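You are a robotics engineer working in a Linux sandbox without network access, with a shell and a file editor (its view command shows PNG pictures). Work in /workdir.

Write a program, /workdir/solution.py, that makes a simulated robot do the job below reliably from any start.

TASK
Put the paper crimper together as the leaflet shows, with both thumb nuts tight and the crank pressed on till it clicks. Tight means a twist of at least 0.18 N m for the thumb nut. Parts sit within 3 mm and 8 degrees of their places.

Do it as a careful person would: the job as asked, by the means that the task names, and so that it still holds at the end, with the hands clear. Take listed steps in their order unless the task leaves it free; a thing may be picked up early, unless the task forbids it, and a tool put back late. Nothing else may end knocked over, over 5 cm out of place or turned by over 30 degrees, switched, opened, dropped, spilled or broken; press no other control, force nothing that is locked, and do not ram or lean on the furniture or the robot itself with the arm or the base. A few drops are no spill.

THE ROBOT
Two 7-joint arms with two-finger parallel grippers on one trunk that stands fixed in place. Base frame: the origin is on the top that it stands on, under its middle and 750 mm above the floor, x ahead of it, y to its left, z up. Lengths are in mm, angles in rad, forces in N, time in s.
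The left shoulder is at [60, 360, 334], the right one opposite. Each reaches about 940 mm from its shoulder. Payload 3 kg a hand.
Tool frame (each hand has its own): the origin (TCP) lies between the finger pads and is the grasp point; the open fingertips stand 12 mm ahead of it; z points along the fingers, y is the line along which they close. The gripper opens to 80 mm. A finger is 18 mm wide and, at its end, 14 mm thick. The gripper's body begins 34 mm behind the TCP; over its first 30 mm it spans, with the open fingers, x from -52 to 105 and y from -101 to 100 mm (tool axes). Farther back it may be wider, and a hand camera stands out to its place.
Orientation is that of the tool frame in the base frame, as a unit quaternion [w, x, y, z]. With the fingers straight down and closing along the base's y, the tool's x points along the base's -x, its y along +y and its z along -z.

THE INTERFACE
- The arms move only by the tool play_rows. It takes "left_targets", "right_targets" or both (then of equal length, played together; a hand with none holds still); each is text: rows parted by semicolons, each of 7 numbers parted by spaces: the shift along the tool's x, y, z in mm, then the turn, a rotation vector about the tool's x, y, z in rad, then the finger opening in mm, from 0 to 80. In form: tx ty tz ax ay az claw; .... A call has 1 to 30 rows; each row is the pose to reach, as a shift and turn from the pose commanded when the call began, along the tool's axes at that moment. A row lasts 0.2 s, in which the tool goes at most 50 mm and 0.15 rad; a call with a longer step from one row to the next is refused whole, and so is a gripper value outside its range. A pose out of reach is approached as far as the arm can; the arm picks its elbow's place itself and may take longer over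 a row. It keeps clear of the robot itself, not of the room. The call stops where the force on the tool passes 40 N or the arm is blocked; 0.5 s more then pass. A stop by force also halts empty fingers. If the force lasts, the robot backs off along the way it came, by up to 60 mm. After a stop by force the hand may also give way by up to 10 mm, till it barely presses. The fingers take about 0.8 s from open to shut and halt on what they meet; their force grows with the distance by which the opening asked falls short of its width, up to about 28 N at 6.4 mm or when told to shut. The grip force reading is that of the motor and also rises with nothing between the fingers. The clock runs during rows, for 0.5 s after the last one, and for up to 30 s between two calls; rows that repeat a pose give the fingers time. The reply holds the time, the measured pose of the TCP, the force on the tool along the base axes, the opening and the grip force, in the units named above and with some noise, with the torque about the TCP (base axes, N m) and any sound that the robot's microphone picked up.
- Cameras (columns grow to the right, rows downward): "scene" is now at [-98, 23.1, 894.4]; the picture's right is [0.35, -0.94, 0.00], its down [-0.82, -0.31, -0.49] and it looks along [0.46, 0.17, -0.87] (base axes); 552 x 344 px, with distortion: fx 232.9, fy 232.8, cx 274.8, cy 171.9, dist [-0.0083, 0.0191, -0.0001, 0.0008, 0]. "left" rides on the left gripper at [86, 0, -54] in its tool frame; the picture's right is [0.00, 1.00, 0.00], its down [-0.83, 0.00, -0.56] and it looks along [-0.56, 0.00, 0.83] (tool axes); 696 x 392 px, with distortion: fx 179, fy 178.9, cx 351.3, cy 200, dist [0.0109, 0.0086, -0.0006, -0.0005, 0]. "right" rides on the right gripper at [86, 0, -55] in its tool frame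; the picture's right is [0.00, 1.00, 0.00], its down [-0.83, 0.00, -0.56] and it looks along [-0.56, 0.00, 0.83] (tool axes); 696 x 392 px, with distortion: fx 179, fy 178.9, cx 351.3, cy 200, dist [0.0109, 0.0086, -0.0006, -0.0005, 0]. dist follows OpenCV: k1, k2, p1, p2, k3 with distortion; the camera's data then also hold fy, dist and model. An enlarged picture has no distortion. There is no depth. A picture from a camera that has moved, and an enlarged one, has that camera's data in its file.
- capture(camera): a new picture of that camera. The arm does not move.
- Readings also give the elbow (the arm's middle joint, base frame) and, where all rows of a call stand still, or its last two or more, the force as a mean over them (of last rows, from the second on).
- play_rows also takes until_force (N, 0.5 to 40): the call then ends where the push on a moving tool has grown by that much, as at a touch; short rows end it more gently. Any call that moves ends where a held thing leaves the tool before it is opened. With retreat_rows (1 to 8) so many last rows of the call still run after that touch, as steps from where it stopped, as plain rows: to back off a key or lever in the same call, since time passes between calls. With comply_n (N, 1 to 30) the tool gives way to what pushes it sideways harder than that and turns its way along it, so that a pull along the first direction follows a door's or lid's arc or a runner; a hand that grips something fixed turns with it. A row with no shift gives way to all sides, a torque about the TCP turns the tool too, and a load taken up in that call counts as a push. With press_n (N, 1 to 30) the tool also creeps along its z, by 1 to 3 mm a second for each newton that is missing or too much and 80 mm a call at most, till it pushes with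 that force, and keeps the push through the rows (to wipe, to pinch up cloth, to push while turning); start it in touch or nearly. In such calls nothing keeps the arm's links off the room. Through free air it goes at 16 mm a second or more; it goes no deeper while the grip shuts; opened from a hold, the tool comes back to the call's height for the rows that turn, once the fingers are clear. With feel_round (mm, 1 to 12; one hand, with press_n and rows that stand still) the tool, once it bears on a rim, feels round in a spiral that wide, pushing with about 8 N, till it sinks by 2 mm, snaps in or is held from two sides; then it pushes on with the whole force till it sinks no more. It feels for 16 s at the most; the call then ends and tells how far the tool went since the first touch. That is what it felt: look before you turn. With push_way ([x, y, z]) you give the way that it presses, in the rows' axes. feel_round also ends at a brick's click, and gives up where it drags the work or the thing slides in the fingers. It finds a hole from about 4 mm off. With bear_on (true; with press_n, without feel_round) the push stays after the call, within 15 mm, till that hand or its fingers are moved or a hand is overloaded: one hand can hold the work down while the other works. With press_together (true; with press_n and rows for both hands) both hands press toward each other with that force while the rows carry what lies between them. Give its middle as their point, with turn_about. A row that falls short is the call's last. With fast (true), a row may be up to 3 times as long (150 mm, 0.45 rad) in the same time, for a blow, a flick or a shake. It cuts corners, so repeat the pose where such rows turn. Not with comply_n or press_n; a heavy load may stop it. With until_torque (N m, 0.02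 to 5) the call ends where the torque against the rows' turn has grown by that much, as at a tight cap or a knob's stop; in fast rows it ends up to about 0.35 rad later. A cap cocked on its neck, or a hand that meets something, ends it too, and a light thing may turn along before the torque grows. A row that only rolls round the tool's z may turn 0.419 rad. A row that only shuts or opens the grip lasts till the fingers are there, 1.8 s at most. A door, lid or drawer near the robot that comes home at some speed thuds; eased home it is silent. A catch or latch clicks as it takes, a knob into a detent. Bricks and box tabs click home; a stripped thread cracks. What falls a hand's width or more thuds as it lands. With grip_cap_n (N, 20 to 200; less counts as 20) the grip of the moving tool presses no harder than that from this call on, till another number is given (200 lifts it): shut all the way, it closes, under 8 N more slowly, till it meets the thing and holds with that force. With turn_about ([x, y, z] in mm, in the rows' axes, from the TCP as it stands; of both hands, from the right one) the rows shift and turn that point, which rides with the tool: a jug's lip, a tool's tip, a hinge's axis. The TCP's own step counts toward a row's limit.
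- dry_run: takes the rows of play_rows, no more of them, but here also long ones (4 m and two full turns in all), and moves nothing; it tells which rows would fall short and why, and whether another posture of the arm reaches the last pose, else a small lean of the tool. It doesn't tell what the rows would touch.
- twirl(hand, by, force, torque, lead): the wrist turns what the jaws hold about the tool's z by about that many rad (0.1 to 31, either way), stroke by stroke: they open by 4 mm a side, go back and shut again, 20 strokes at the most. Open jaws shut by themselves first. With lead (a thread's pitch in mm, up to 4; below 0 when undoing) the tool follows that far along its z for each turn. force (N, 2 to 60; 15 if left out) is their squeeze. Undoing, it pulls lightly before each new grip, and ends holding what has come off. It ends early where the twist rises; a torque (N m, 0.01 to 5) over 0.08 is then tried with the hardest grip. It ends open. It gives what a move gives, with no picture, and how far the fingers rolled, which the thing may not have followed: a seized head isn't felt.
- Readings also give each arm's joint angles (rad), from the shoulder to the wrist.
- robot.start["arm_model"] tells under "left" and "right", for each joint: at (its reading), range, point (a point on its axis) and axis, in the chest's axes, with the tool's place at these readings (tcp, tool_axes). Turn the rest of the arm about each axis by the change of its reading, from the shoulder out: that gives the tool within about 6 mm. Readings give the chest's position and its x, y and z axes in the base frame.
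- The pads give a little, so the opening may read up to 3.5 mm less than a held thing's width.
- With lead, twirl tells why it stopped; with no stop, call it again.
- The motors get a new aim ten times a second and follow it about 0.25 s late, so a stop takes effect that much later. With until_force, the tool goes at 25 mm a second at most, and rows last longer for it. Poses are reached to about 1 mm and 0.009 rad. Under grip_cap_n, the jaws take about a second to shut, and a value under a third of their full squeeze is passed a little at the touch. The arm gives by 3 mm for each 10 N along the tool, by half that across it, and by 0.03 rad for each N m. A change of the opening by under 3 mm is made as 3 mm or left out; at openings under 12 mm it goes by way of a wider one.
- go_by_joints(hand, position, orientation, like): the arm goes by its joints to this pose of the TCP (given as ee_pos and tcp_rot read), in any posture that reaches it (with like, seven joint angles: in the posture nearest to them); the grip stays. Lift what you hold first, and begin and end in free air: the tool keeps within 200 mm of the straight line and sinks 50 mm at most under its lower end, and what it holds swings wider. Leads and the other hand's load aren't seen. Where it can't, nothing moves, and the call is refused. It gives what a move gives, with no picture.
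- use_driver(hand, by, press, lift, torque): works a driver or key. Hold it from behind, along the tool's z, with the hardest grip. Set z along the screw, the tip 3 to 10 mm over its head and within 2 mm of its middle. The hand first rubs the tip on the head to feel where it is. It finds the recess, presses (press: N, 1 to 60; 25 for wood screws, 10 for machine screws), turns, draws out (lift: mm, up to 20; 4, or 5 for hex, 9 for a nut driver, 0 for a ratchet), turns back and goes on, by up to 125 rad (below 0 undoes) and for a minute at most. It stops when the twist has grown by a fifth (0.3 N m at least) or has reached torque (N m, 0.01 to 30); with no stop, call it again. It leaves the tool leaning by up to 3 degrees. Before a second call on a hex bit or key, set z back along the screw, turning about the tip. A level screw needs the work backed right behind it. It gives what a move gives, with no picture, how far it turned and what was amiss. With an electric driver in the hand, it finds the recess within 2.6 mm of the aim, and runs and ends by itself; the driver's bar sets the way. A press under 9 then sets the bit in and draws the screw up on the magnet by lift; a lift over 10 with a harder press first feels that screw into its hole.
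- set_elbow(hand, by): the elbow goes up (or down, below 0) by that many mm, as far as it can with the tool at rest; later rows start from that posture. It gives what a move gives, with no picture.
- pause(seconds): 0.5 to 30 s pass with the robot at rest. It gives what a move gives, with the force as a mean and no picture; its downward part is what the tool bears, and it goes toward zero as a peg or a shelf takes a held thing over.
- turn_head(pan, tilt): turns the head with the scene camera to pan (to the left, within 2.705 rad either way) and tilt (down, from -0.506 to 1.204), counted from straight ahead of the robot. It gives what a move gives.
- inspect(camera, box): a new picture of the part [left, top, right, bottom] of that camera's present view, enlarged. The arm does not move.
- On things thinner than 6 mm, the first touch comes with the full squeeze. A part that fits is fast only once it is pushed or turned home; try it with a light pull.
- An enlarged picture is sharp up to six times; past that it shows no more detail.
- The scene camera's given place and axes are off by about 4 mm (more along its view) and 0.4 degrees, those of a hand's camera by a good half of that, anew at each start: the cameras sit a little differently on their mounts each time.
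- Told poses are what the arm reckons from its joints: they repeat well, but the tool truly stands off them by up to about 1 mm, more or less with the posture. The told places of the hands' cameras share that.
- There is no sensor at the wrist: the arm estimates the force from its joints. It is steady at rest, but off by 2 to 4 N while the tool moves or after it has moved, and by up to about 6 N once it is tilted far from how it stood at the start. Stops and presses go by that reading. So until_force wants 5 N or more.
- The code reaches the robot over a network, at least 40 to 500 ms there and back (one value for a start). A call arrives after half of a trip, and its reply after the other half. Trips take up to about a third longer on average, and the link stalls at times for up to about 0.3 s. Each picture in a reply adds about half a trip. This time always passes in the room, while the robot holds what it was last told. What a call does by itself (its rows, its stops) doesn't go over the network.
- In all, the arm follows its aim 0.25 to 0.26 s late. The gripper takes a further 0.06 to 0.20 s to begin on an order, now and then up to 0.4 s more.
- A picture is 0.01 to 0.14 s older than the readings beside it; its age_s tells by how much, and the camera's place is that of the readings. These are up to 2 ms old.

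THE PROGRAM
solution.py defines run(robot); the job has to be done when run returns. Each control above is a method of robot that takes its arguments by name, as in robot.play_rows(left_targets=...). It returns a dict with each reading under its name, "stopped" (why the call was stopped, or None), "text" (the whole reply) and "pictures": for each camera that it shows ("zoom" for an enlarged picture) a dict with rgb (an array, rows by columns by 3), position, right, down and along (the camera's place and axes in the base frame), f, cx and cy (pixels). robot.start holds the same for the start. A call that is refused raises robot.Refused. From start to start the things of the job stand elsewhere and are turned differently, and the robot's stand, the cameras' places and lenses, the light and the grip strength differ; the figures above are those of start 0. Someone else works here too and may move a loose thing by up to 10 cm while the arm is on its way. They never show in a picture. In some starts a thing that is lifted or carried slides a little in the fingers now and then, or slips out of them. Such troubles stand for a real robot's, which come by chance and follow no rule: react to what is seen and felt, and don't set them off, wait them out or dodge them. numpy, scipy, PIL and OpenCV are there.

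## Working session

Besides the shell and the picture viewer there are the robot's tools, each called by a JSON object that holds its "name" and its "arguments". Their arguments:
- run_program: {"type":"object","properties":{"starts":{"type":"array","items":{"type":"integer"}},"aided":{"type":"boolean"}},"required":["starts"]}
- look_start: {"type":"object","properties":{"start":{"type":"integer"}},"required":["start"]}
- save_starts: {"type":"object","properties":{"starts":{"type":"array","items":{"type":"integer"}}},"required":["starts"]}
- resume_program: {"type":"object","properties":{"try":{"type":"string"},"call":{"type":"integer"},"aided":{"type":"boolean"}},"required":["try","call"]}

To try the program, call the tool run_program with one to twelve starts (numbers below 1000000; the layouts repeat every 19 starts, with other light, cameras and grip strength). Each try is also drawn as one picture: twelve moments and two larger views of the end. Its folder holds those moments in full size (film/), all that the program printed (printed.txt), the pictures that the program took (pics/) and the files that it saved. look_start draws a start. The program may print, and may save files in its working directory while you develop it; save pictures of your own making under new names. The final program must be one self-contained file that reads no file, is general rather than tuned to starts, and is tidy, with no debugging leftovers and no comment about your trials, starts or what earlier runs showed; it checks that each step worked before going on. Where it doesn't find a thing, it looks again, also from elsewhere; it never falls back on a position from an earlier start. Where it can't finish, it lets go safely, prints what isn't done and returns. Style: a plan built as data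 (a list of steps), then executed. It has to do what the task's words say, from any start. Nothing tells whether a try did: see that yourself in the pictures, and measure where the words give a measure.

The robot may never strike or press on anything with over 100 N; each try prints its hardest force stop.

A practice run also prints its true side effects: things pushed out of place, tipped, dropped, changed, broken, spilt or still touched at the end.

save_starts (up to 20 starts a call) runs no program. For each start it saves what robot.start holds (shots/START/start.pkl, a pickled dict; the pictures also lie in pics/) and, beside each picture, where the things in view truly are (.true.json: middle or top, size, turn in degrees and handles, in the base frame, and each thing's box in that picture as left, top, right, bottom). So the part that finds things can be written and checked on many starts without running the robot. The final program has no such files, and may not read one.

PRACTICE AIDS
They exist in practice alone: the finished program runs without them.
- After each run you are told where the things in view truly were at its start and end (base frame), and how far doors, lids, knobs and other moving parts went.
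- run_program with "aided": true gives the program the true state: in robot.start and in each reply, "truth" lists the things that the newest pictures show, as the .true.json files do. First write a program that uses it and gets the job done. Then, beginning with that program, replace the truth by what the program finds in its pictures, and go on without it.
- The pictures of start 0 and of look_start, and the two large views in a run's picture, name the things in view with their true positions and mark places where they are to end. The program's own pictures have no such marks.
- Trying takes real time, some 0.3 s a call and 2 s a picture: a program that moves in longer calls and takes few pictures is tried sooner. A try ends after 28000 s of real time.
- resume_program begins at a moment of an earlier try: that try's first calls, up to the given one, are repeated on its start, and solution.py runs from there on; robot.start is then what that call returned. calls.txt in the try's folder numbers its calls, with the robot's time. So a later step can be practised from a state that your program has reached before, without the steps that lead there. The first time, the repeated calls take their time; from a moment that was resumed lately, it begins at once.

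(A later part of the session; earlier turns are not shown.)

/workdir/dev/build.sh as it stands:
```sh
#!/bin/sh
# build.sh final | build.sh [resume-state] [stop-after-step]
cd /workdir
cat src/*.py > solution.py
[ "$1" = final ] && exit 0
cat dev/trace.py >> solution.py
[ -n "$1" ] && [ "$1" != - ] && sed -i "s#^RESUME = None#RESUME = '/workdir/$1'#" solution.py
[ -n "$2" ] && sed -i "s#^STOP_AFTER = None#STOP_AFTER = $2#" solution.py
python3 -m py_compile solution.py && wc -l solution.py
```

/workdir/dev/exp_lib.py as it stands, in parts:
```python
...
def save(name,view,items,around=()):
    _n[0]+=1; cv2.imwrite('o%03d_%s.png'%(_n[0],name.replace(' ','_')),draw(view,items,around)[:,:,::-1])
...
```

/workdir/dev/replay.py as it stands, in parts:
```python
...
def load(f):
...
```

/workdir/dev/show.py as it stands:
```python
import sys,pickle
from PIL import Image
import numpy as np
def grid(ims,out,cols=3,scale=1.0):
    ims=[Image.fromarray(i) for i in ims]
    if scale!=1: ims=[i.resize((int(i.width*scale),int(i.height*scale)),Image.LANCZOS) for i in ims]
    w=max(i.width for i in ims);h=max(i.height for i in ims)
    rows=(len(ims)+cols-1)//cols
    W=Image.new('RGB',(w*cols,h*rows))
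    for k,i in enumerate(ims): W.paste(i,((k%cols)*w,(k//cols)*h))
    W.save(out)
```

```bash
cd /workdir; sed -n 1,175p src/60_plan.py
```

```text
# ---------------------------------------------------------------- choosing ways for the arms

Way = namedtuple('Way', 'cost index goal posture')
NO_WAY = Way(np.inf, None, None, None)
FLOOR_GAP = 1.0
FLIPPED_WRIST = 8.0     # the cost of a posture that is hard to get into
INNER_REACH = 340       # nearer to its shoulder, an arm has to twist itself to reach the table


def balls(points, radius):
    return np.c_[points, np.broadcast_to(radius, len(points))]


def limb_balls(chain, postures):
    """Balls that fill the arm from the elbow to the hand, for each posture."""
    tools, joints, _ = chain.forward(postures)
    elbow, wrist = joints[:, 3], joints[:, 4]
    stem = [tools[:, :3, 3] - back * tools[:, :3, 2] for back in (140, 190, 240)]
    centres = [elbow + (wrist - elbow) * share for share in (0, 0.25, 0.5, 0.75, 1)] + stem
    radii = np.tile([70, 62, 58, 55, 62, 50, 50, 50], (len(postures), 1))
    return np.dstack([np.stack(centres, 1), radii])


def thing_balls(thing):
    if thing.kind in SLABS:
        return balls(thing.skin[thing.shape.skin[:, 2] > SLABS[thing.kind][2] + 1], 0)
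    if thing.kind != 'leaflet':
        return balls(thing.skin, 0)
    # What stands behind the leaflet's line is not surveyed, so that line is kept as a wall.
    wall = [(x, 56, z) for x in span(-620, 620, 22) for z in span(0, 200, 22) if abs(x) > 210]
    return np.vstack([balls(thing.skin, 3), balls(carry(upright(thing.pose), wall), 10)])


def ball_gap(shape, T, every, most=20.0):
    """The least distance from a shape's boxes and rods to any of the balls."""
    near = every[norm(every[:, :3] - carry(T, shape.middle), axis=1) - every[:, 3]
                 < shape.radius + most]
    local, gap = carry(inv(T), near[:, :3]), most
    beyond = [np.maximum(box[0::2] - local, local - box[1::2]) for box in shape.boxes]
    beyond += [np.c_[norm(local[:, :2] - (x, y), axis=1) - radius,
                     np.maximum(foot - local[:, 2], local[:, 2] - top)]
               for x, y, radius, foot, top in shape.rods]
    for out in beyond:
        distance = norm(np.maximum(out, 0), axis=1) + np.minimum(out.max(1), 0) - near[:, 3]
        gap = distance.min(initial=gap)
    return gap


class Room:
    """What an arm has to keep clear of: the things, the robot's columns and the parked arm."""

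    def __init__(self, arm, other, things, shunned):
        self.arm, self.things, self.shunned = arm, things, shunned
        foot = other.chain.points[0] * [1, 1, 0]
        heights = span(0, 620, 25)
        column = balls(foot + np.outer(heights, UP), np.interp(heights, (200, 350), (100, 114)))
        self.own_column = column[heights < 334] * [1, -1, 1, 1]
        self.balls = np.vstack([balls(np.outer(span(0, 850, 30), UP), 65), column,
                                limb_balls(other.chain, PARKED[None])[0] + [0, 0, 0, 30],
                                *map(thing_balls, things)])
        self.leaflets = [balls(thing.skin, 3) for thing in things if thing.kind == 'leaflet']

    def floor_gap(self, points):
        low = points[points[:, 2] < points[:, 2].min() + PLATE_TOP]
        return (low[:, 2] - floor_height(self.things, low, grow=1.5)).min()

    def bulk_gap(self, shape, T):
        """The least distance from a shape to anything but the floor."""
        return ball_gap(shape, T, np.vstack([self.balls, self.own_column]))

    def hand_gap(self, T, opening):
        hand = hand_shape(round(opening))
        if self.floor_gap(carry(T, hand.skin)) < FLOOR_GAP - 0.1:
            return -1.0
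        return self.bulk_gap(hand, T)

    def crowding(self, points):
        """By how many mm things stand too near each point to leave room for a hand."""
        every = np.vstack([self.balls, self.own_column])
        every = every[every[:, 2] - every[:, 3] < 150]
        wanted = every[:, 3] + np.where(every[:, 2] + every[:, 3] > 50, 110, 60)
        return (wanted - cdist(points[:, :2], every[:, :2])).max(1)

    def fits(self, shape, T):
        """Whether a thing could lie there, if only just."""
        return self.bulk_gap(shape, T) > -1 and self.floor_gap(carry(T, shape.skin)) > -4

    def load_gap(self, T):
        if not self.arm.load:
            return 20.0
        shape, place = self.arm.load.shape, T @ self.arm.hold
        return min(self.bulk_gap(shape, place), self.floor_gap(carry(place, shape.skin)))

    def limb_gap(self, posture):
        limb = limb_balls(self.arm.chain, posture[None])[0]
        gaps = cdist(limb[:, :3], self.balls[:, :3]) - limb[:, 3:] - self.balls[:, 3]
        return min(gaps.min(), (limb[:, 2] - limb[:, 3]).min())

    def arm_gap(self, T, posture, opening):
        return min(self.hand_gap(T, opening), self.load_gap(T), self.limb_gap(posture))

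    def is_clear(self, postures, opening, need):
        """Whether the arm keeps that clearance while its joints turn from posture to posture.

        The leaflet tips over easily, so a long swing has to give it a wider berth.
        """
        steps = np.vstack([np.linspace(a, b, int(np.abs(b - a).max() / 0.08) + 2)
                           for a, b in zip(postures, postures[1:])])
        tools, hand = self.arm.chain.forward(steps)[0], hand_shape(round(opening))
        extra = np.clip(cdist(tools[:, :3, 3], tools[[0, -1], :3, 3]).min(1) / 5 - 15, 0, 55)
        return (all(ball_gap(hand, T, leaflet, berth) >= berth
                    for T, berth in zip(tools, need + extra) for leaflet in self.leaflets)
                and all(self.arm_gap(T, q, opening) >= need for T, q in zip(tools, steps)))

    def route(self, start, end, opening):
        """The postures to pass on the shortest clear route from one to another, or None."""
        chain, between = self.arm.chain, np.linspace(start, end, 6)
        lifted = chain.forward(between)[0]
        at_ends = min(self.arm_gap(T, q, opening) for T, q in zip(lifted[::5], between[::5]))
        lifted[:, :3, 3] = np.clip(lifted[:, :3, 3] + 60 * UP, [250, -330, 220], [300, 330, 420])
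        ups = chain.solve(lifted, between, 14)[0].clip(chain.low + 0.1, chain.high - 0.1)
        stops = np.array([(up, folded(q[0], q[6])) for q, up in zip(between, ups)])
        early, late = np.vstack(stops[:3]), np.vstack(stops[3:])
        detours = [[], *([q] for q in (*early, *late)), *product(early, late)]
        routes = sorted(([start, *vias, end] for vias in detours), key=lambda route:
                        np.abs(np.diff(route, axis=0)).max(1).sum() + 0.4 * len(route))
        for need, route in product((min(15, at_ends - 1), min(5, at_ends - 3)), routes):
            if self.is_clear(route, opening, need):
                return [q for a, b in zip(route, route[1:]) for q in chain.stages(a, b)][:-1]
        return None

    def postures(self, paths, seeds):
        """For each path and seed: the postures along it and their room to the joints' ends."""
        chain, count = self.arm.chain, len(seeds)
        q, postures, rooms = np.tile(seeds, (len(paths), 1)), [], []
        for goals in np.repeat(paths, count, 0).swapaxes(0, 1):
            q, room = chain.solve(goals, q, 14 if postures else 36)
            postures.append(q)
            rooms.append(room)
        return (np.stack(postures, 1).reshape(len(paths), count, -1, 7),
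                np.min(rooms, 0).reshape(len(paths), count))

    def best(self, paths, opening, costs=0.0, seeds=None):
        """The easiest of the paths. Each lists tool poses, from the innermost to its entry."""
        paths = np.array(paths)
        gaps = np.array([self.path_gap(path, opening) for path in paths])
        costs = costs + 0.25 * np.maximum(8 - gaps, 0) + [self.shuns(path[-1]) for path in paths]
        kept = np.flatnonzero(gaps > 0.7)
        if not len(kept):
            return NO_WAY
        if seeds is None:
            out = paths[kept[0], 0, :3, 3] - self.arm.chain.points[0]
            swing = np.arctan2(out[1], out[0]) * self.arm.chain.axes[0, 2]
            seeds = [[swing, 0, 0, 2.2, twisted, 1, roll]
                     for twisted in (0, -1.5, 1.5) for roll in (-2.6, -0.8, 1)]
        postures, rooms = self.postures(paths[kept], seeds)
        entry = postures[:, :, -1]
        costs = (costs[kept, None] + 2.5 * np.maximum(1 - rooms, 0)
                 + np.abs(entry) @ [0, 0, 0.2, 0, 0.1, 0, 0] + FLIPPED_WRIST * (entry[..., 5] < 0)
                 + 0.04 * np.abs(entry - self.arm.posture).max(2))
        costs[rooms < 0.15] = np.inf
        best = NO_WAY
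        for at in zip(*np.unravel_index(costs.argsort(None), costs.shape)):
            if costs[at] >= best.cost:
                break
            gap = min(map(self.limb_gap, postures[at]))
            cost = costs[at] + 0.05 * max(25 - gap, 0)
            if gap > 3 and cost < best.cost:
                best = Way(cost, kept[at[0]], paths[kept[at[0]], -1], entry[at])
        return best

    def path_gap(self, path, opening):
        gap = self.load_gap(path[-1])
```

```bash
cd /workdir; ls dev | head -100; cat dev/trace.py | head -150; sed -n 175,378p src/60_plan.py
```

```text
all0.png
all1.png
all8.sh
boundary.pkl
build.sh
calls.sh
env.py
exp1.py
exp2.py
exp3.py
exp4.py
exp5.py
exp6.py
exp7.py
exp_lib.py
eyes.pkl
fake.py
found.pkl
holds.pkl
holds2.pkl
holds3.pkl
kin.py
lay.py
lib0.py
lib1.py
m1.png
m2.png
measure.py
measure2.py
measure3.py
measure4.py
measure5.py
mkdata.py
mont.py
mosaic.py
out.jpg
replay.py
show.py
state_flip.pkl
survey.pkl
t1.py
t10.py
t11.py
t12.py
t13.py
t14.py
t15.py
t16.py
t17.py
t18.py
t19.py
t2.py
t20.py
t21.py
t22.py
t23.py
t24.py
t25.py
t26.py
t27.py
t28.py
t29.py
t3.py
t30.py
t31.py
t32.py
t33.py
t34.py
t35.py
t36.py
t37.py
t38.py
t39.py
t4.py
t40.py
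t41.py
t42.py
t43.py
t44.py
t45.py
t46.py
t47.py
t48.py
t49.py
t5.py
t50.py
t51.py
t52.py
t53.py
t54.py
t55.py
t56.py
t6.py
t7.py
t8.py
t9.py
tr.sh
trace.py
vis0.py


# ======== development trace ========
import pickle, time, traceback
np.set_printoptions(precision=2, suppress=True, linewidth=220)
RESUME = None
STOP_AFTER = None
_T = dict(n=0, pic=0, clock=0, truth=[], log=open('trace.txt', 'w'), views=[])
def _log(*a): print(*a, file=_T['log'], flush=True)
def _show(T): return '%s lean %.1f yaw %.1f' % (T[:3, 3], lean(T), heading(T))
_TN = {'base': 'crimper base', 'leaflet': 'crimper leaflet', 'bridge': 'bridge plate', 'sleeve': 'spacer sleeve'}
def _true(th):
    c = [t for t in _T['truth'] if t['name'] == _TN.get(th.kind, th.kind)]
    if not c: return ''
    t = min(c, key=lambda t: norm(th.middle - t['centre']))
    return 'mid %s TRUE %s yaw %s tilt %s' % (th.middle.round(1), t['centre'], t.get('yaw'), t.get('tilt'))
_call = Link.call
def _traced(self, control, **kw):
    args = {k: (('%d rows ..' % (v.count(';') + 1)) + ' '.join('%g' % round(float(x), 2) for x in v.split(';')[-1].split()) if isinstance(v, str) and k.endswith('targets') else np.round(v, 2).tolist() if isinstance(v, list) else v) for k, v in kw.items() if k not in ('orientation', 'box')}
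    try: r = _call(self, control, **kw)
    except Setback as e:
        _log('   refused' if control == 'go_by_joints' else '   REFUSED', control, args, str(e)[:200]); _T['n'] += 0; raise
    _T['n'] += 1
    if r.get('truth'): _T['truth'] = r['truth']
    if control == 'inspect': _T['last'] = r['pictures']['zoom']; return r
    side = kw.get('hand') or ('left' if 'left_targets' in kw else 'right' if 'right_targets' in kw else _T.get('side', 'left')); _T['side'] = side
    notes = [x[:260] for x in r['text'].split('\n') if not x.startswith(('left_', 'right_', 'chest', 'clock', 'head', 'left joints', 'right joints', 'stops so far'))]
    if 'left_ee_pos' in r:
        _T['clock'] = r['clock']
        _log('   %d t%.0f %s' % (_T['n'], r['clock'], control[:4]), ' '.join('%s=%s' % (k[:7], v) for k, v in args.items() if k != 'hand'), '->', side[0], r[side + '_ee_pos'], 'F', r[side + '_ft_force'], 'Tz', r[side + '_torque'][2], 'w', r[side + '_width'], notes or '')
    else: _log('   %d %s' % (_T['n'], control), [n[:200] for n in notes] if control == 'dry_run' and 'short' in r['text'] else '')
    return r
Link.call = _traced
def _save(name, views, items, around=()):
    _T['pic'] += 1; ims = []
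    for v in views:
        img = v.rgb.copy()
        for (shape, T), col in zip(items, [(0, 255, 0), (0, 255, 255), (255, 0, 255), (255, 255, 0)] * 9):
            for u in v.seen(shape, T, around)[1]: cv2.circle(img, tuple(int(round(x * 16)) for x in u), 12, col, -1, cv2.LINE_AA, 4)
        ims.append(cv2.resize(img, views[0].rgb.shape[1::-1]))
    img = np.hstack(ims) if len(ims) < 4 else np.vstack([np.hstack(ims[:3]), np.hstack(ims[3:6])])
    f = 'o%03d_%s' % (_T['pic'], name.replace(' ', '_')); cv2.imwrite(f + '.jpg', img[:, :, ::-1], [1, 85])
    return f
def _keep(f, views, **more):
    pickle.dump(dict(views=[dict(png=cv2.imencode('.jpg', v.rgb, [1, 97])[1], pose=v.pose, told=v.told, f=v.f, centre=v.centre, screens=[(next((k for k, s in SHAPES.items() if s is sh), None) or -2 * sh.boxes[1][3], T) for sh, T in v.screens]) for v in views], **more), open(f + '.pkl', 'wb'))
_locate = locate
def locate(views, thing, things):
    before = thing.pose; rivals = thing.rivals; t0 = time.process_time(); ok = _locate(views, thing, things); around = thing.neighbours(things)
    f = _save(thing.kind, views, [tuple(thing)], around); _keep(f, views, kind=thing.kind, before=before, rivals=rivals, after=thing.pose, around=[(t.kind, t.pose) for t in around], mounted=[(t.kind, t.seat) for t in _T['job'].mounted])
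    b = _T['job'].base
    _log(' LOCATE', f, ok, _show(thing.pose), 'moved', (thing.pose - before)[:3, 3], 'sup %.2f' % support(views, *thing, around), _true(thing), 'onbase %s' % _show(inv(b.pose) @ thing.pose) if b and thing.kind != 'base' and norm(thing.middle - b.middle) < 110 and thing.pose[2, 3] > 14 else '', '%.1fs' % (time.process_time() - t0))
    return ok
_hold = Job.measure_hold
def _mh(self, arm):
    H = arm.hold; look = arm.look; got = []
    arm.look = lambda *a: got.append(look(*a)) or got[-1]
    try: _hold(self, arm)
    finally:
        del arm.look
        if got:
            f = _save('held', got, [tuple(arm.load)]); _keep(f, got, kind=arm.load.kind, before=arm.tool @ H, after=arm.load.pose, tool=arm.tool)
            m = arm.load.shape.middle
            _log(' HOLD', f, 'shift', carry(arm.hold, m) - carry(H, m), 'turn', np.degrees(untwist(arm.hold @ inv(H))[3:]), 'sup %.2f' % support(got, *arm.load), _show(arm.load.pose), _true(arm.load))
Job.measure_hold = _mh
_fm = fit_mount
def fit_mount(views, T, pad_view, pads):
    e, T = _fm(views, T, pad_view, pads)
    f = _save('mount', views, [(SHAPES['base'], T)]); _keep(f, views + [pad_view])
    _log(' MOUNT', f, untwist(e)[:3], np.degrees(untwist(e)[3:]), _show(T), 'sup %.2f pads %.2f' % (support(views, BASE_CIRCLES, T), support([pad_view], *pads)))
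    return e, T
_still = Job.still_there
def _st(self, arm, thing):
    look = arm.look; got = []
    arm.look = lambda *a: got.append(look(*a)) or got[-1]
    try: ok = _still(self, arm, thing)
    finally: del arm.look
    around = thing.neighbours(self.things); T = fit(got, *thing, [4, 4, 0.1, 0.1, 0.1, 1], around); ray = thing.middle - got[0].pose[:3, 3]
    _log(' STILL', bool(ok), '' if ok else _save('still', got, [tuple(thing)], around), thing.kind, (T - thing.pose)[:3, 3], 'across %.1f sup %.2f' % (norm(np.cross((T - thing.pose)[:3, 3], ray)) / norm(ray), support(got, thing.shape, T, around)))
    return ok
Job.still_there = _st
_tip = Job.tip_offset
def _to(self, views, x, top):
    o = _tip(self, views, x, top); _log(' TIP', o); return o
Job.tip_offset = _to
_stock = Job.take_stock
def _ts(self, views, former, *m):
    _stock(self, views, former, *m); f = _save('survey', views, [tuple(t) for t in self.things]); _keep(f, views)
    _log(' STOCK', f, 'missing', self.missing())
    for t in self.things: _log('     ', t.kind, _show(t.pose), _true(t))
Job.take_stock = _ts
_choose = Job.choose_grasp
def _cg(self, thing, x):
    t0 = time.process_time(); g = _choose(self, thing, x)
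    _log(' GRASP', thing.kind, g and (g.arm.side, 'grip', [i for i, h in enumerate(PARTS[thing.kind].grips) if h is g.grip], 'w', g.grip.width, 'cant', g.grip.cant, 'cost %.1f' % g.cost, 'direct', bool(g.direct), str(g.tool[:3, 3]), str(g.tool[:3, 2])), '%.1fs' % (time.process_time() - t0))
    return g
Job.choose_grasp = _cg
def _state(job):
    th = lambda t: (t.kind, t.pose, t.rivals, t.seat, t.placed)
    return dict(start=_T['start'], n=_T['n'], base=job.base and th(job.base), loose=[th(t) for t in job.loose], mounted=[th(t) for t in job.mounted], scene=job.scene.offset,
                arms={s: (a.camera.offset, a.camera.mount_error, a.aim, a.opening) for s, a in job.arms.items()})
class _Shell:
    def __init__(s, robot, start): s._r, s.start = robot, start
    def __getattr__(s, k): return getattr(s._r, k)
_persist = Job.persist
def _p(self, name, action, arguments):
    k = [p[0] for p in PLAN].index(name)
    if k < _T.get('first', 0): return True
    _log('STEP', k, name, 'call', _T['n'], 't', _T['clock']); pickle.dump(dict(_state(self), step=k), open('state_%02d.pkl' % k, 'wb'))
    if k in _T.setdefault('shoves', list(_rng.choice(np.arange(2, 15), BASE_CHAOS, replace=False))):
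        d = carry(turn('z', _rng.uniform(0, 360)), [_rng.uniform(25, 70), 0, 0]); a = _rng.uniform(-20, 20)
        self.place_base(pose(d) @ self.base.pose @ turn('z', a)); _log(' CHAOS base belief', d, a)
    ok = _persist(self, name, action, arguments)
    if STOP_AFTER == k: raise SystemExit
    return ok
Job.persist = _p
MAX_SURVEYS = 7
_sv = Job.survey
def _survey(self):
    _T['surveys'] = _T.get('surveys', 0) + 1
    if _T['surveys'] > MAX_SURVEYS: raise SystemExit
    _sv(self)
Job.survey = _survey
_sinit = Setback.__init__
def _si(self, *a):
    if 'go_by_joints was' not in a[0]: _log(' SETBACK', *a)
    Exception.__init__(self, *a)
Setback.__init__ = _si
_init = Job.__init__
def _i(self, robot):
    _T['job'] = self
    if not RESUME: _T['start'] = robot.start; return _init(self, robot)
    st = pickle.load(open(RESUME, 'rb')); _T['start'] = st['start']; _init(self, _Shell(robot, st['start'])); self.link.readings = robot.start
    def th(d):
        t = Thing(d[0], d[1]); t.rivals, t.seat = d[2:4]; t.placed = d[4] if len(d) > 4 else t.seat is not None; return t
    self.base = st['base'] and th(st['base']); self.loose = [th(d) for d in st['loose']]; self.mounted = [th(d) for d in st['mounted']]; self.scene.offset = st['scene']
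    for s, a in self.arms.items(): a.camera.offset, a.camera.mount_error, a.aim, a.opening = st['arms'][s]
    if 'left_ee_pos' not in robot.start: self.link.readings = robot.pause(seconds=0.5); st['n'] += 1
    _T['n'], _T['first'] = st['n'], st['step']
Job.__init__ = _i
CHAOS = 0
BASE_CHAOS = 0
_rng = np.random.default_rng()
_take = Job.take
def _tk(self, thing, grasp):
    _take(self, thing, grasp); arm = grasp.arm; key = ('drop', thing.kind)
    if _rng.random() < CHAOS and key not in _T:
        _T[key] = 1; pitch = _rng.choice([0, 0, 25, 40]); over = _rng.random() < 0.3
        if over:
            self.travel(arm, way_to_seat(self.room(arm), thing.kind, arm.hold, arm.read('width'), self.seats(thing.kind, _rng.choice([-POST_X, POST_X, PIN_X])))[0])
            arm.move(shift(*_rng.normal(0, 15, 2)) @ arm.aim)
        gap = self.load_gap(path[-1])
        for T in path:
            gap = gap if gap <= 0 else min(gap, self.hand_gap(T, opening))
        return gap

    def shuns(self, goal):
        """How much a goal is like one that the arm has failed to reach."""
        misses = [inv(T) @ goal for side, T in self.shunned if side == self.arm.side]
        return sum(5 if norm(untwist(miss)[3:]) < 0.35 else 1.5 for miss in misses
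                   if norm(carry(miss, [0, 0, -200]) + [0, 0, 200]) < 35)

    def over_floor(self, T, opening, most):
        """The tool pose, raised a little if its fingers would touch the floor."""
        lack = FLOOR_GAP - self.floor_gap(carry(T, hand_shape(round(opening)).skin))
        return shift(z=np.clip(lack, 0, most)) @ T


# ---------------------------------------------------------------- how the parts are held and seated

Grip = namedtuple('Grip', 'tool width cost cant spare', defaults=(0, 3.5))
Grip.__doc__ = """The tool's pose in the part's frame, and the part's width between the fingers.

With a `cant` the hand comes leaning toward one finger, and the part rights itself between the pads.
The grip still holds when the floor keeps the fingers `spare` mm higher.
"""
Part = namedtuple('Part', 'turns spins grips tilts contact guided seat home phase')
Part.__doc__ = """How a kind of part is handled; the heights are those of its foot over the table.

`turns` leave it looking the same, and it may go on turned by any of `spins`. It can be put down on
the table at any of the `tilts`. Coming down on the base, it may first touch at `contact`, can be
let go from `guided` on, and is at rest at `seat`; it counts as placed under `home`. Its x axis
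then points `phase` degrees from the base's.
"""


def spins(step):
    return [turn('z', angle) for angle in np.arange(0, 359, step)]


def either_way_up(turns, height):
    return turns + [shift(z=height) @ turn('x', 180) @ T for T in turns]


def grip(point, width, pitch=0, depth=0.0, azimuth=0.0, cant=0, cost=0.0):
    """The tool aims at a point of the part, and its TCP stops `depth` short of it."""
    return Grip(downward(point, azimuth, pitch) @ shift(z=-depth), width,
                cost + (abs(pitch) / 25) ** 0.5 + abs(cant) / 10, cant)


def floor_depth(slant, radius):
    """How short the TCP must stop of a lying cylinder's axis for the fingers to clear the floor."""
    slant = np.radians(slant)
    return max(PAD_TIP + PAD_HALF * np.tan(slant) - (radius - FLOOR_GAP - 0.3) / np.cos(slant), 0)


def side_grip(point, radius, pitch, azimuth=0.0, cost=0.0):
    """Across a cylinder that lies on its side."""
    return grip(point, 2 * radius, pitch, floor_depth(90 - abs(pitch), radius), azimuth, cost=cost)


def flat_grips(point, width, radius, ups, closings):
    """On two flat faces of a part that lies with one of `ups` up: good for moving it elsewhere."""
    return [Grip(pose(point) @ up @ downward((0, 0, 0), closing, slant)
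                 @ shift(z=-floor_depth(abs(slant), radius)),
                 width, cost=1.5 + abs(slant) / 40, spare=7.5)
            for up, closing, slant in product(ups, closings, (0, 25, -15))]


def crank_grips(pitch, azimuth):
    """On the knob and on the hub of a crank that lies flat; one finger just clears its arm."""
    slant = np.radians(90 - abs(pitch))
    beyond = PAD_TIP - floor_depth(90 - abs(pitch), 8)
    knob = 28 + beyond * np.sin(slant) + PAD_HALF * np.cos(slant)
    hub = 17.7 - 5.3 * np.tan(slant) - PAD_HALF / np.cos(slant)
    return [side_grip((KNOB_X, 0, knob), 8, pitch, azimuth),
            side_grip((0, 0, hub), 9, pitch, azimuth, cost=0.3)]


def upside_down_grip(height, width, slant):
    """With the pads' lowest corners on a part that lies on its head, to turn it onto its rim."""
    tool = downward((0, 0, height - FLOOR_GAP), 0, 180 + slant)
    return Grip(tool @ shift(x=np.sign(slant) * PAD_HALF, z=-PAD_TIP), width, 3 if slant else 5)


SIDE_PITCHES = (65, 78, 90, -45, -60, -75)
ON_TEETH, BETWEEN_TEETH = 90, 90 + TOOTH / 2
FLAT = [turn('x', 90), turn('x', -90)]
ROLLER_GRIPS = ([grip((0, 0, 33), 46, p, min(1 + abs(p) / 5, 6), BETWEEN_TEETH, cant)
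                 for p in (0, 18, -18, 27, -27, -36) for cant in (0, 10, -10)]
                + [grip((0, 0, 27), 48, p, 6, ON_TEETH, cost=0.3)
                   for p in (-33, -40, -60, -110, 60, 68, 90, 125, 150)]
                + flat_grips((0, -19, 18), 36, 24, FLAT[:1], (0,)))
SLEEVE_GRIPS = ([grip((0, 0, 33 - abs(p) / 8), 18, p) for p in (0, 25, -25)]
                + [side_grip((0, 0, 27), 9, p) for p in SIDE_PITCHES]
                + flat_grips((0, 0, 19.5), 39, 9, [turn('y', 90)], [90]))
BRIDGE_GRIPS = [grip((x, 0, 4), 28, p, 10.5, cant=cant, cost=x / 30)
                for x, p, cant in product((0, 43), (0, 15, -15), (0, 10, -10))]
NUT_GRIPS = ([grip((0, 0, 9.5), 27, p, 7.5)
              for p in (0, 18, -18, 28, -28, 40, -35, 52, *SIDE_PITCHES, 105, 120, -90, -105)]
             + [upside_down_grip(14, 27, slant) for slant in (-28, 0, 52)])
CRANK_GRIPS = ([grip((0, 0, 24), 18, azimuth=a) for a in (0, 180)]
               + [grip((KNOB_X, 0, 42), 16, p, azimuth=a, cost=1.5)
                  for p in (0, 30, -30) for a in (0, 180)]
               + [held_by for p in SIDE_PITCHES for a in (90, -90) for held_by in crank_grips(p, a)]
               + flat_grips((0, 0, 13), 26, 9, FLAT, (0, 180))
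               + flat_grips((KNOB_X, 0, 33.2), 29.5, 8, FLAT, (0, 180))
               + flat_grips((16.5, 0, 22), 51, 8, FLAT, (90, -90)))

ROLLER = Part(spins(TOOTH), spins(TOOTH), ROLLER_GRIPS, (0, 90, -90), 35, 27, 16.1, 18.3, 0)
PARTS = {
    'idler roller': ROLLER,
    'drive roller': ROLLER._replace(contact=52.1, phase=TOOTH / 2),
    'sleeve': Part(either_way_up(spins(15), 39), spins(15), SLEEVE_GRIPS, (0,),
                   75, 60, 15.5, 17.7, 0),
    'bridge': Part(either_way_up(spins(180), 8), spins(180), BRIDGE_GRIPS, (0,),
                   79.3, 60, 54.5, 56.5, 0),
    'thumb nut': Part(spins(15), spins(15), NUT_GRIPS, (0, 98, -98), 75, 72, 70.7, 72.5, 0),
    'crank': Part(spins(360), spins(TOOTH), CRANK_GRIPS, (), 79.3, 75.5, 65.3, 77, TOOTH / 2),
}
FINGER_PLAY = 7
CARRY_HEIGHT = 100


def from_above(tool):
    """Whether the fingers point downward and close about level."""
    return tool[2, 2] < -0.5 and abs(tool[2, 1]) < 0.3


def way_to_pick(room, thing, held_by):
    """The way to take a thing with a grip, the tool's pose at the grasp, and the thing's."""
    opening = held_by.width + FINGER_PLAY
    places = [thing.pose @ T for T in PARTS[thing.kind].turns]
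    places = [T for T in places if from_above(T @ held_by.tool)]
    grasps = [room.over_floor(T @ held_by.tool @ turn('x', held_by.cant), opening, held_by.spare)
              for T in places]
    paths = [[T, shift(z=35) @ T, shift(z=CARRY_HEIGHT) @ T, T @ shift(z=-35), T @ shift(z=-95)]
             for T in grasps]
    raised = [(G - T @ held_by.tool)[2, 3] for G, T in zip(grasps, places)]
    way = room.best(paths, opening, 0.15 * np.array(raised)) if paths else NO_WAY
    return (way, None, None) if way is NO_WAY else (way, grasps[way.index], places[way.index])


def way_to_seat(room, kind, hold, width, seats):
    """The way to lower a held part onto one of its seats, and the part's pose when it is let go."""
    part, opening, tool = PARTS[kind], width + FINGER_PLAY, inv(hold)
    most, best = part.guided - part.seat, (NO_WAY, None)
    for least in span(0, most, 15) if most > 15 else [0]:
        if best[0].cost < 0.04 * least + 0.5:
            break
        drops = [next((drop for drop in span(least, most, 3)
                       if room.hand_gap(shift(z=drop) @ seat @ tool, opening) > 1.5), most)
                 for seat in seats]
        releases = [shift(z=drop) @ seat for drop, seat in zip(drops, seats)]
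        paths = [[T @ tool, T @ tool @ shift(z=-25),
                  *(shift(z=share * (CARRY_HEIGHT - T[2, 3])) @ T @ tool for share in (0.5, 1))]
                 for T in releases]
        way = room.best(paths, opening, 0.04 * np.array(drops))
        if way.cost < best[0].cost:
            best = way, releases[way.index]
    return best


def resting_places(room, thing, attitudes):
    """Poses of a thing on the freest level spots, for each attitude turned every way."""
    shape, rests, used = thing.shape, [], []
    spots = np.array([(x, y, 0) for x in span(170, 350, 15) for y in span(-260, 260, 15)])
    spots[:, 2] = floor_height(room.things, spots)
    in_reach = norm((spots - room.arm.chain.points[0])[:, :2], axis=1) > INNER_REACH
    spots = spots[in_reach & (spots[:, 2] < PLATE_TOP)]
    for spot in spots[room.crowding(spots).argsort()]:
        if len(used) == 4 or any(norm(spot - other) < 60 for other in used):
            continue
        count = len(rests)
        for R in (spin @ pose(rotation=T[:3, :3]) for T in attitudes for spin in spins(45)):
            foot = np.r_[carry(R, shape.middle)[:2], carry(R, shape.skin)[:, 2].min() - 0.5]
            T = pose(spot - foot) @ R
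            floors = [floor_height(room.things, carry(T, shape.skin), grow) for grow in (-8, 8)]
            if np.ptp(floors) == 0 and room.bulk_gap(shape, T) > 5:
                rests.append(T)
        if len(rests) > count:
            used.append(spot)
    return rests


def shoves(room, thing):
    """Paths on which the shut fingers push a thing along, each with the poses that it passes."""
    tip = [*thing.middle[:2], (thing.skin[:, 2].min() + thing.middle[2]) / 2 + 3]
    for bearing, yaw, pitch in product(range(0, 360, 30), range(0, 360, 45), (0, -25, 25, 35, 45)):
        along = carry(turn('z', bearing), [1, 0, 0])
        at = room.over_floor(downward(tip, bearing + yaw, pitch) @ shift(z=-PAD_TIP), 0, 10)
        starts = (pose(-back * along) @ at for back in span(22, 62, 5))
        start = next((T for T in starts if room.hand_gap(T, 0) > 1.5), None)
        for length in (20, 50) if start is not None else ():
            stroke = [pose(share * (length + 4) * along) @ start for share in (1, 0.5, 0)]
            yield (stroke + [shift(z=35) @ start, shift(z=CARRY_HEIGHT) @ start],
                   [pose(way * along) @ thing.pose for way in span(10, length, 10)])


def way_to_look(room, point, rolls, height=100):
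    """The way to hover over a point with room for the rolls, in degrees, of the hand."""
    pitches = np.repeat([0, 20, -20], 12)
    hovers = [downward(point, 30 * k, pitch) @ shift(z=-height) for k, pitch in enumerate(pitches)]
    paths = [[T @ turn('z', roll) for roll in (*rolls[::-1], 0)] for T in hovers]
    return room.best(paths, 70, np.abs(pitches) / 20)
```

```bash
cd /workdir; python3 - <<'E'
from PIL import Image, ImageDraw
import glob,os,json
fs=sorted(glob.glob('runs/042_start103/pics/*_zoom.png'), key=lambda f:int(os.path.basename(f).split('_')[0]))
sel=[]
for f in fs:
    n=int(os.path.basename(f).split('_')[0])
    if 205<=n<=345:
        j=json.load(open(f[:-4]+'.json'))
        if j['position'][2]<600: sel.append((n,f,j['position']))
print([(n,[int(v) for v in p]) for n,f,p in sel])
W=Image.new('RGB',(480*4,270*((len(sel)+3)//4)))
for i,(n,f,p) in enumerate(sel):
    im=Image.open(f).convert('RGB'); im.thumbnail((480,270))
    ImageDraw.Draw(im).text((4,4),f'{n}',fill=(255,0,0))
    W.paste(im,(480*(i%4),270*(i//4)))
W.save('/tmp/b103.png')
E
```

```text
[(208, [234, -66, 165]), (210, [290, 13, 165]), (220, [373, 110, 175]), (222, [284, 151, 174]), (226, [357, 109, 180]), (252, [382, 111, 175]), (254, [292, 152, 175]), (270, [381, 111, 176]), (272, [293, 152, 175]), (289, [382, 111, 174]), (291, [293, 152, 175]), (308, [381, 110, 175]), (310, [293, 153, 175]), (327, [382, 111, 175]), (329, [292, 153, 175]), (333, [347, 108, 178]), (342, [233, -41, 168]), (344, [318, -90, 168]), (345, [318, -90, 168])]
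```

View /tmp/b103.png

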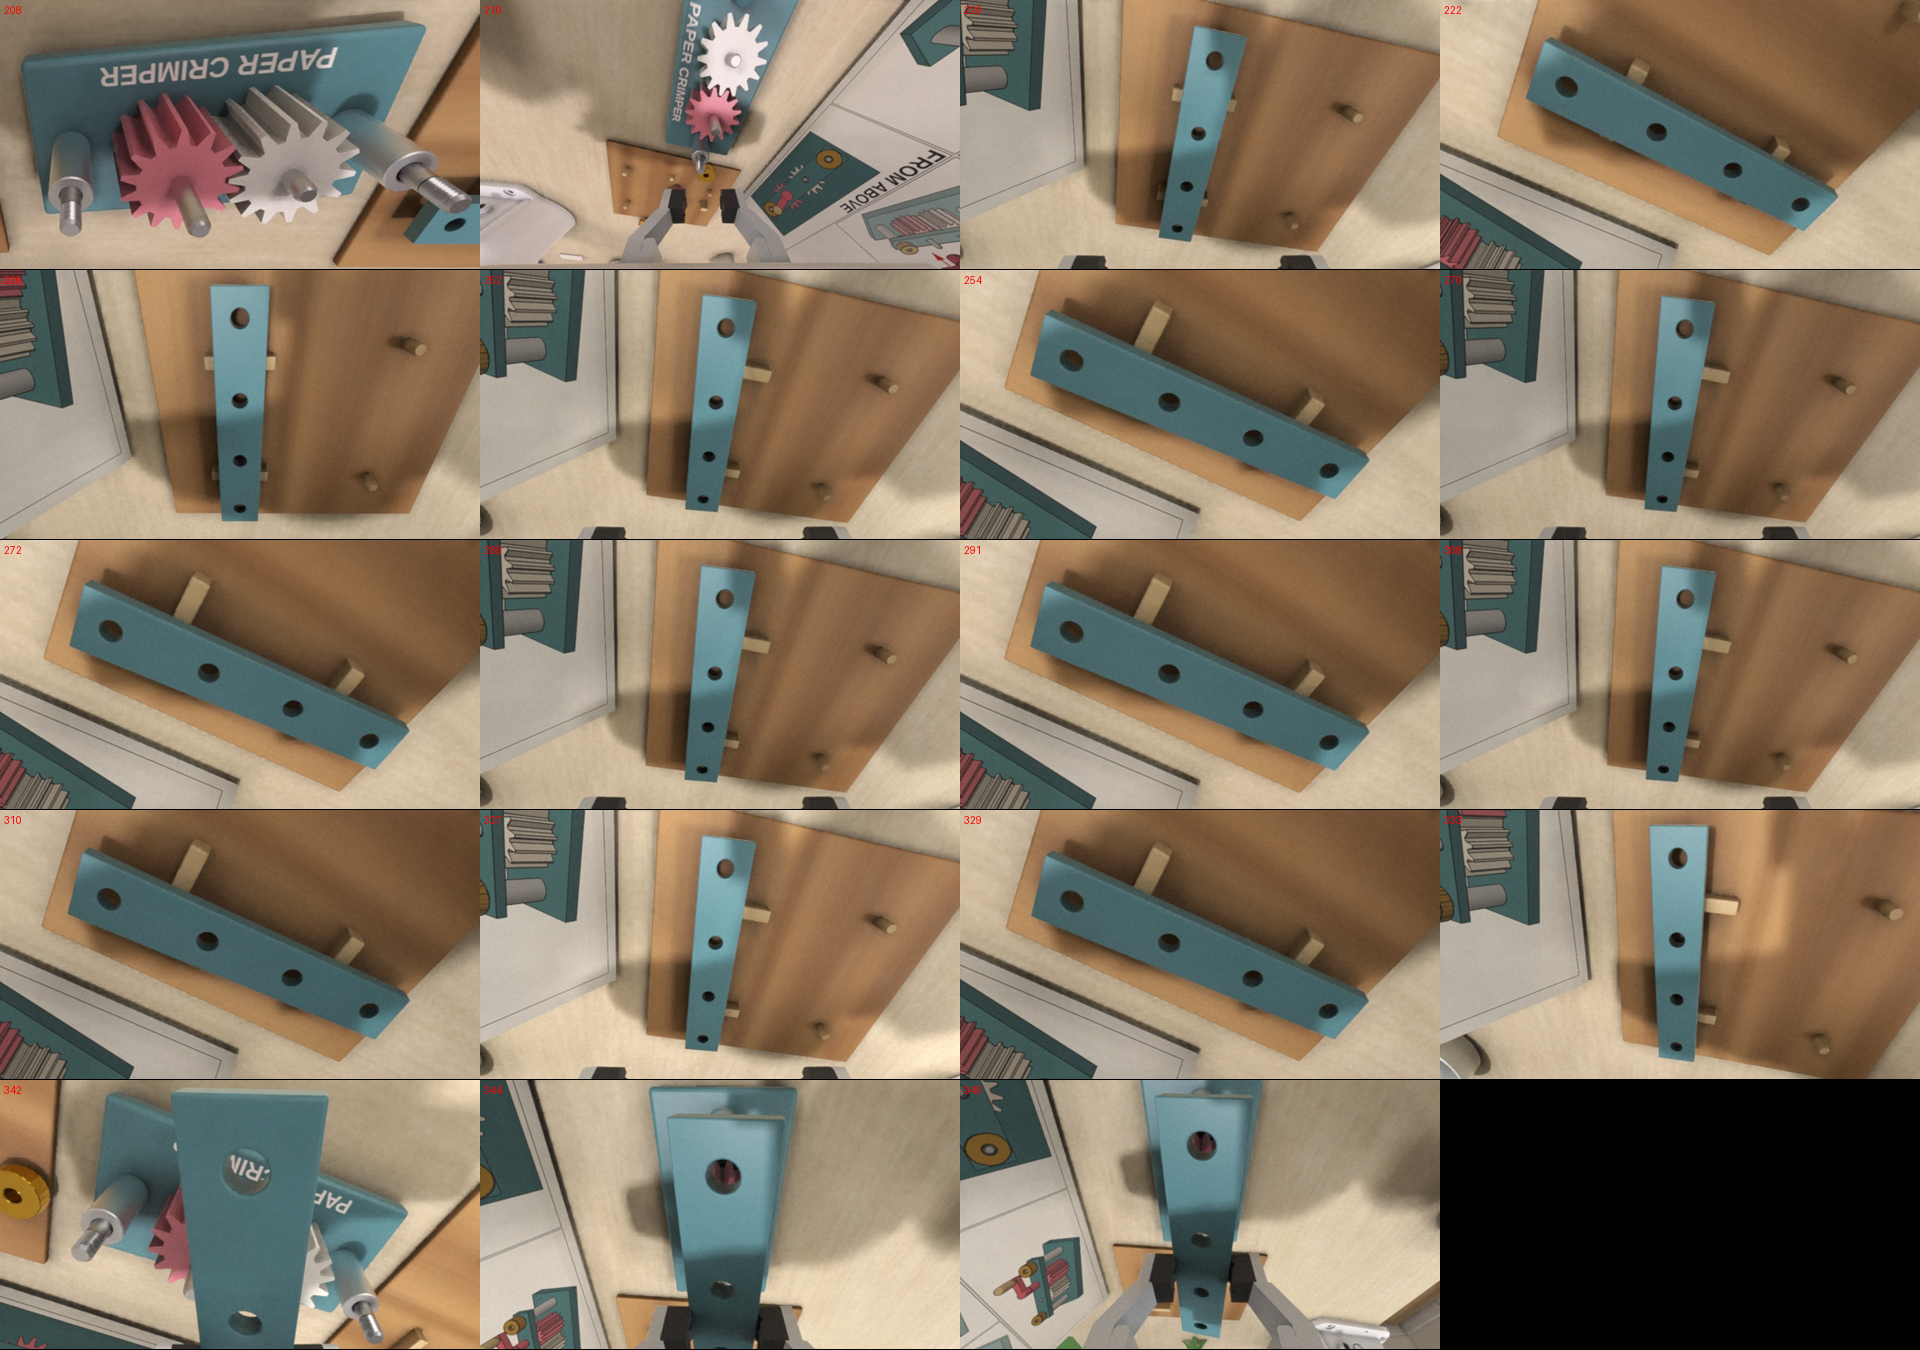

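```bash
cd /workdir; sed -n 150,200p dev/trace.py; sed -i 's/^MAX_SURVEYS = 7/MAX_SURVEYS = 12/' dev/trace.py; grep -n "^CHAOS\|^BASE_CHAOS" dev/trace.py; sh dev/build.sh; cat dev/env.py | head -60
```

```text
            arm.move(shift(*_rng.normal(0, 15, 2)) @ arm.aim)
        elif pitch and arm.can_move(arm.aim @ turn('y', pitch)): arm.move(arm.aim @ turn('y', pitch))
        _log(' CHAOS drop', thing.kind, 'pitch', pitch, 'over base' * int(over), _show(thing.pose))
        arm.set_fingers(80); arm.set_fingers(0)
Job.take = _tk
FAULTS = 0
_mh2 = Job.measure_hold
def _mh3(self, arm):
    key = ('hold', arm.load.kind)
    if key not in _T and _rng.random() < FAULTS * (3 if arm.load.kind == 'bridge' else 0.7):
        _T[key] = 1; _log(' CHAOS hold'); raise Setback('fault: hold')
    _mh2(self, arm)
Job.measure_hold = _mh3
_loc2 = locate
def locate(views, thing, things):
    key = ('loc', thing.kind)
    if thing.seat is not None and key not in _T and _rng.random() < FAULTS * (1 if thing.kind == 'crank' else 0.5):
        _T[key] = 1; _log(' CHAOS locate', thing.kind); return False
    return _loc2(views, thing, things)
_ts2 = Job.take_stock
def _ts3(self, views, former, *m):
    first = self.base is None; _ts2(self, views, former, *m); parts = [t for t in self.loose if t.kind in PARTS]
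    if first and parts and _rng.random() < 1.5 * FAULTS:
        t = parts[_rng.integers(len(parts))]; self.loose.remove(t); _log(' CHAOS unseen', t.kind, t.middle)
Job.take_stock = _ts3
_run = run
def run(robot):
    try:
        _run(robot)
    except SystemExit: pass
    except Exception: _log(traceback.format_exc()); print(traceback.format_exc()[-700:])
    _log('END', _T['n'], _T['clock']); print('end at', _T['clock'])
140:CHAOS = 0
141:BASE_CHAOS = 0
2253 solution.py
import pickle,sys,glob,time
sys.path.insert(0,"/workdir/dev")
for f in sorted(glob.glob('/workdir/src/[1-7]*.py')): exec(open(f).read())
from show import grid
np.set_printoptions(precision=2,suppress=True,linewidth=200)
def show(T): return '%s lean %.2f yaw %.2f'%(T[:3,3],lean(T),heading(T))
def draw(view,items,around=()):
    img=view.rgb.copy()
    for (shape,T),col in zip(items,[(0,255,0),(0,255,255),(255,0,255),(255,255,0)]*9):
        for u in view.seen(shape,T,around)[1]: cv2.circle(img,tuple(int(round(v*16)) for v in u),14,col,-1,cv2.LINE_AA,4)
    return img
```

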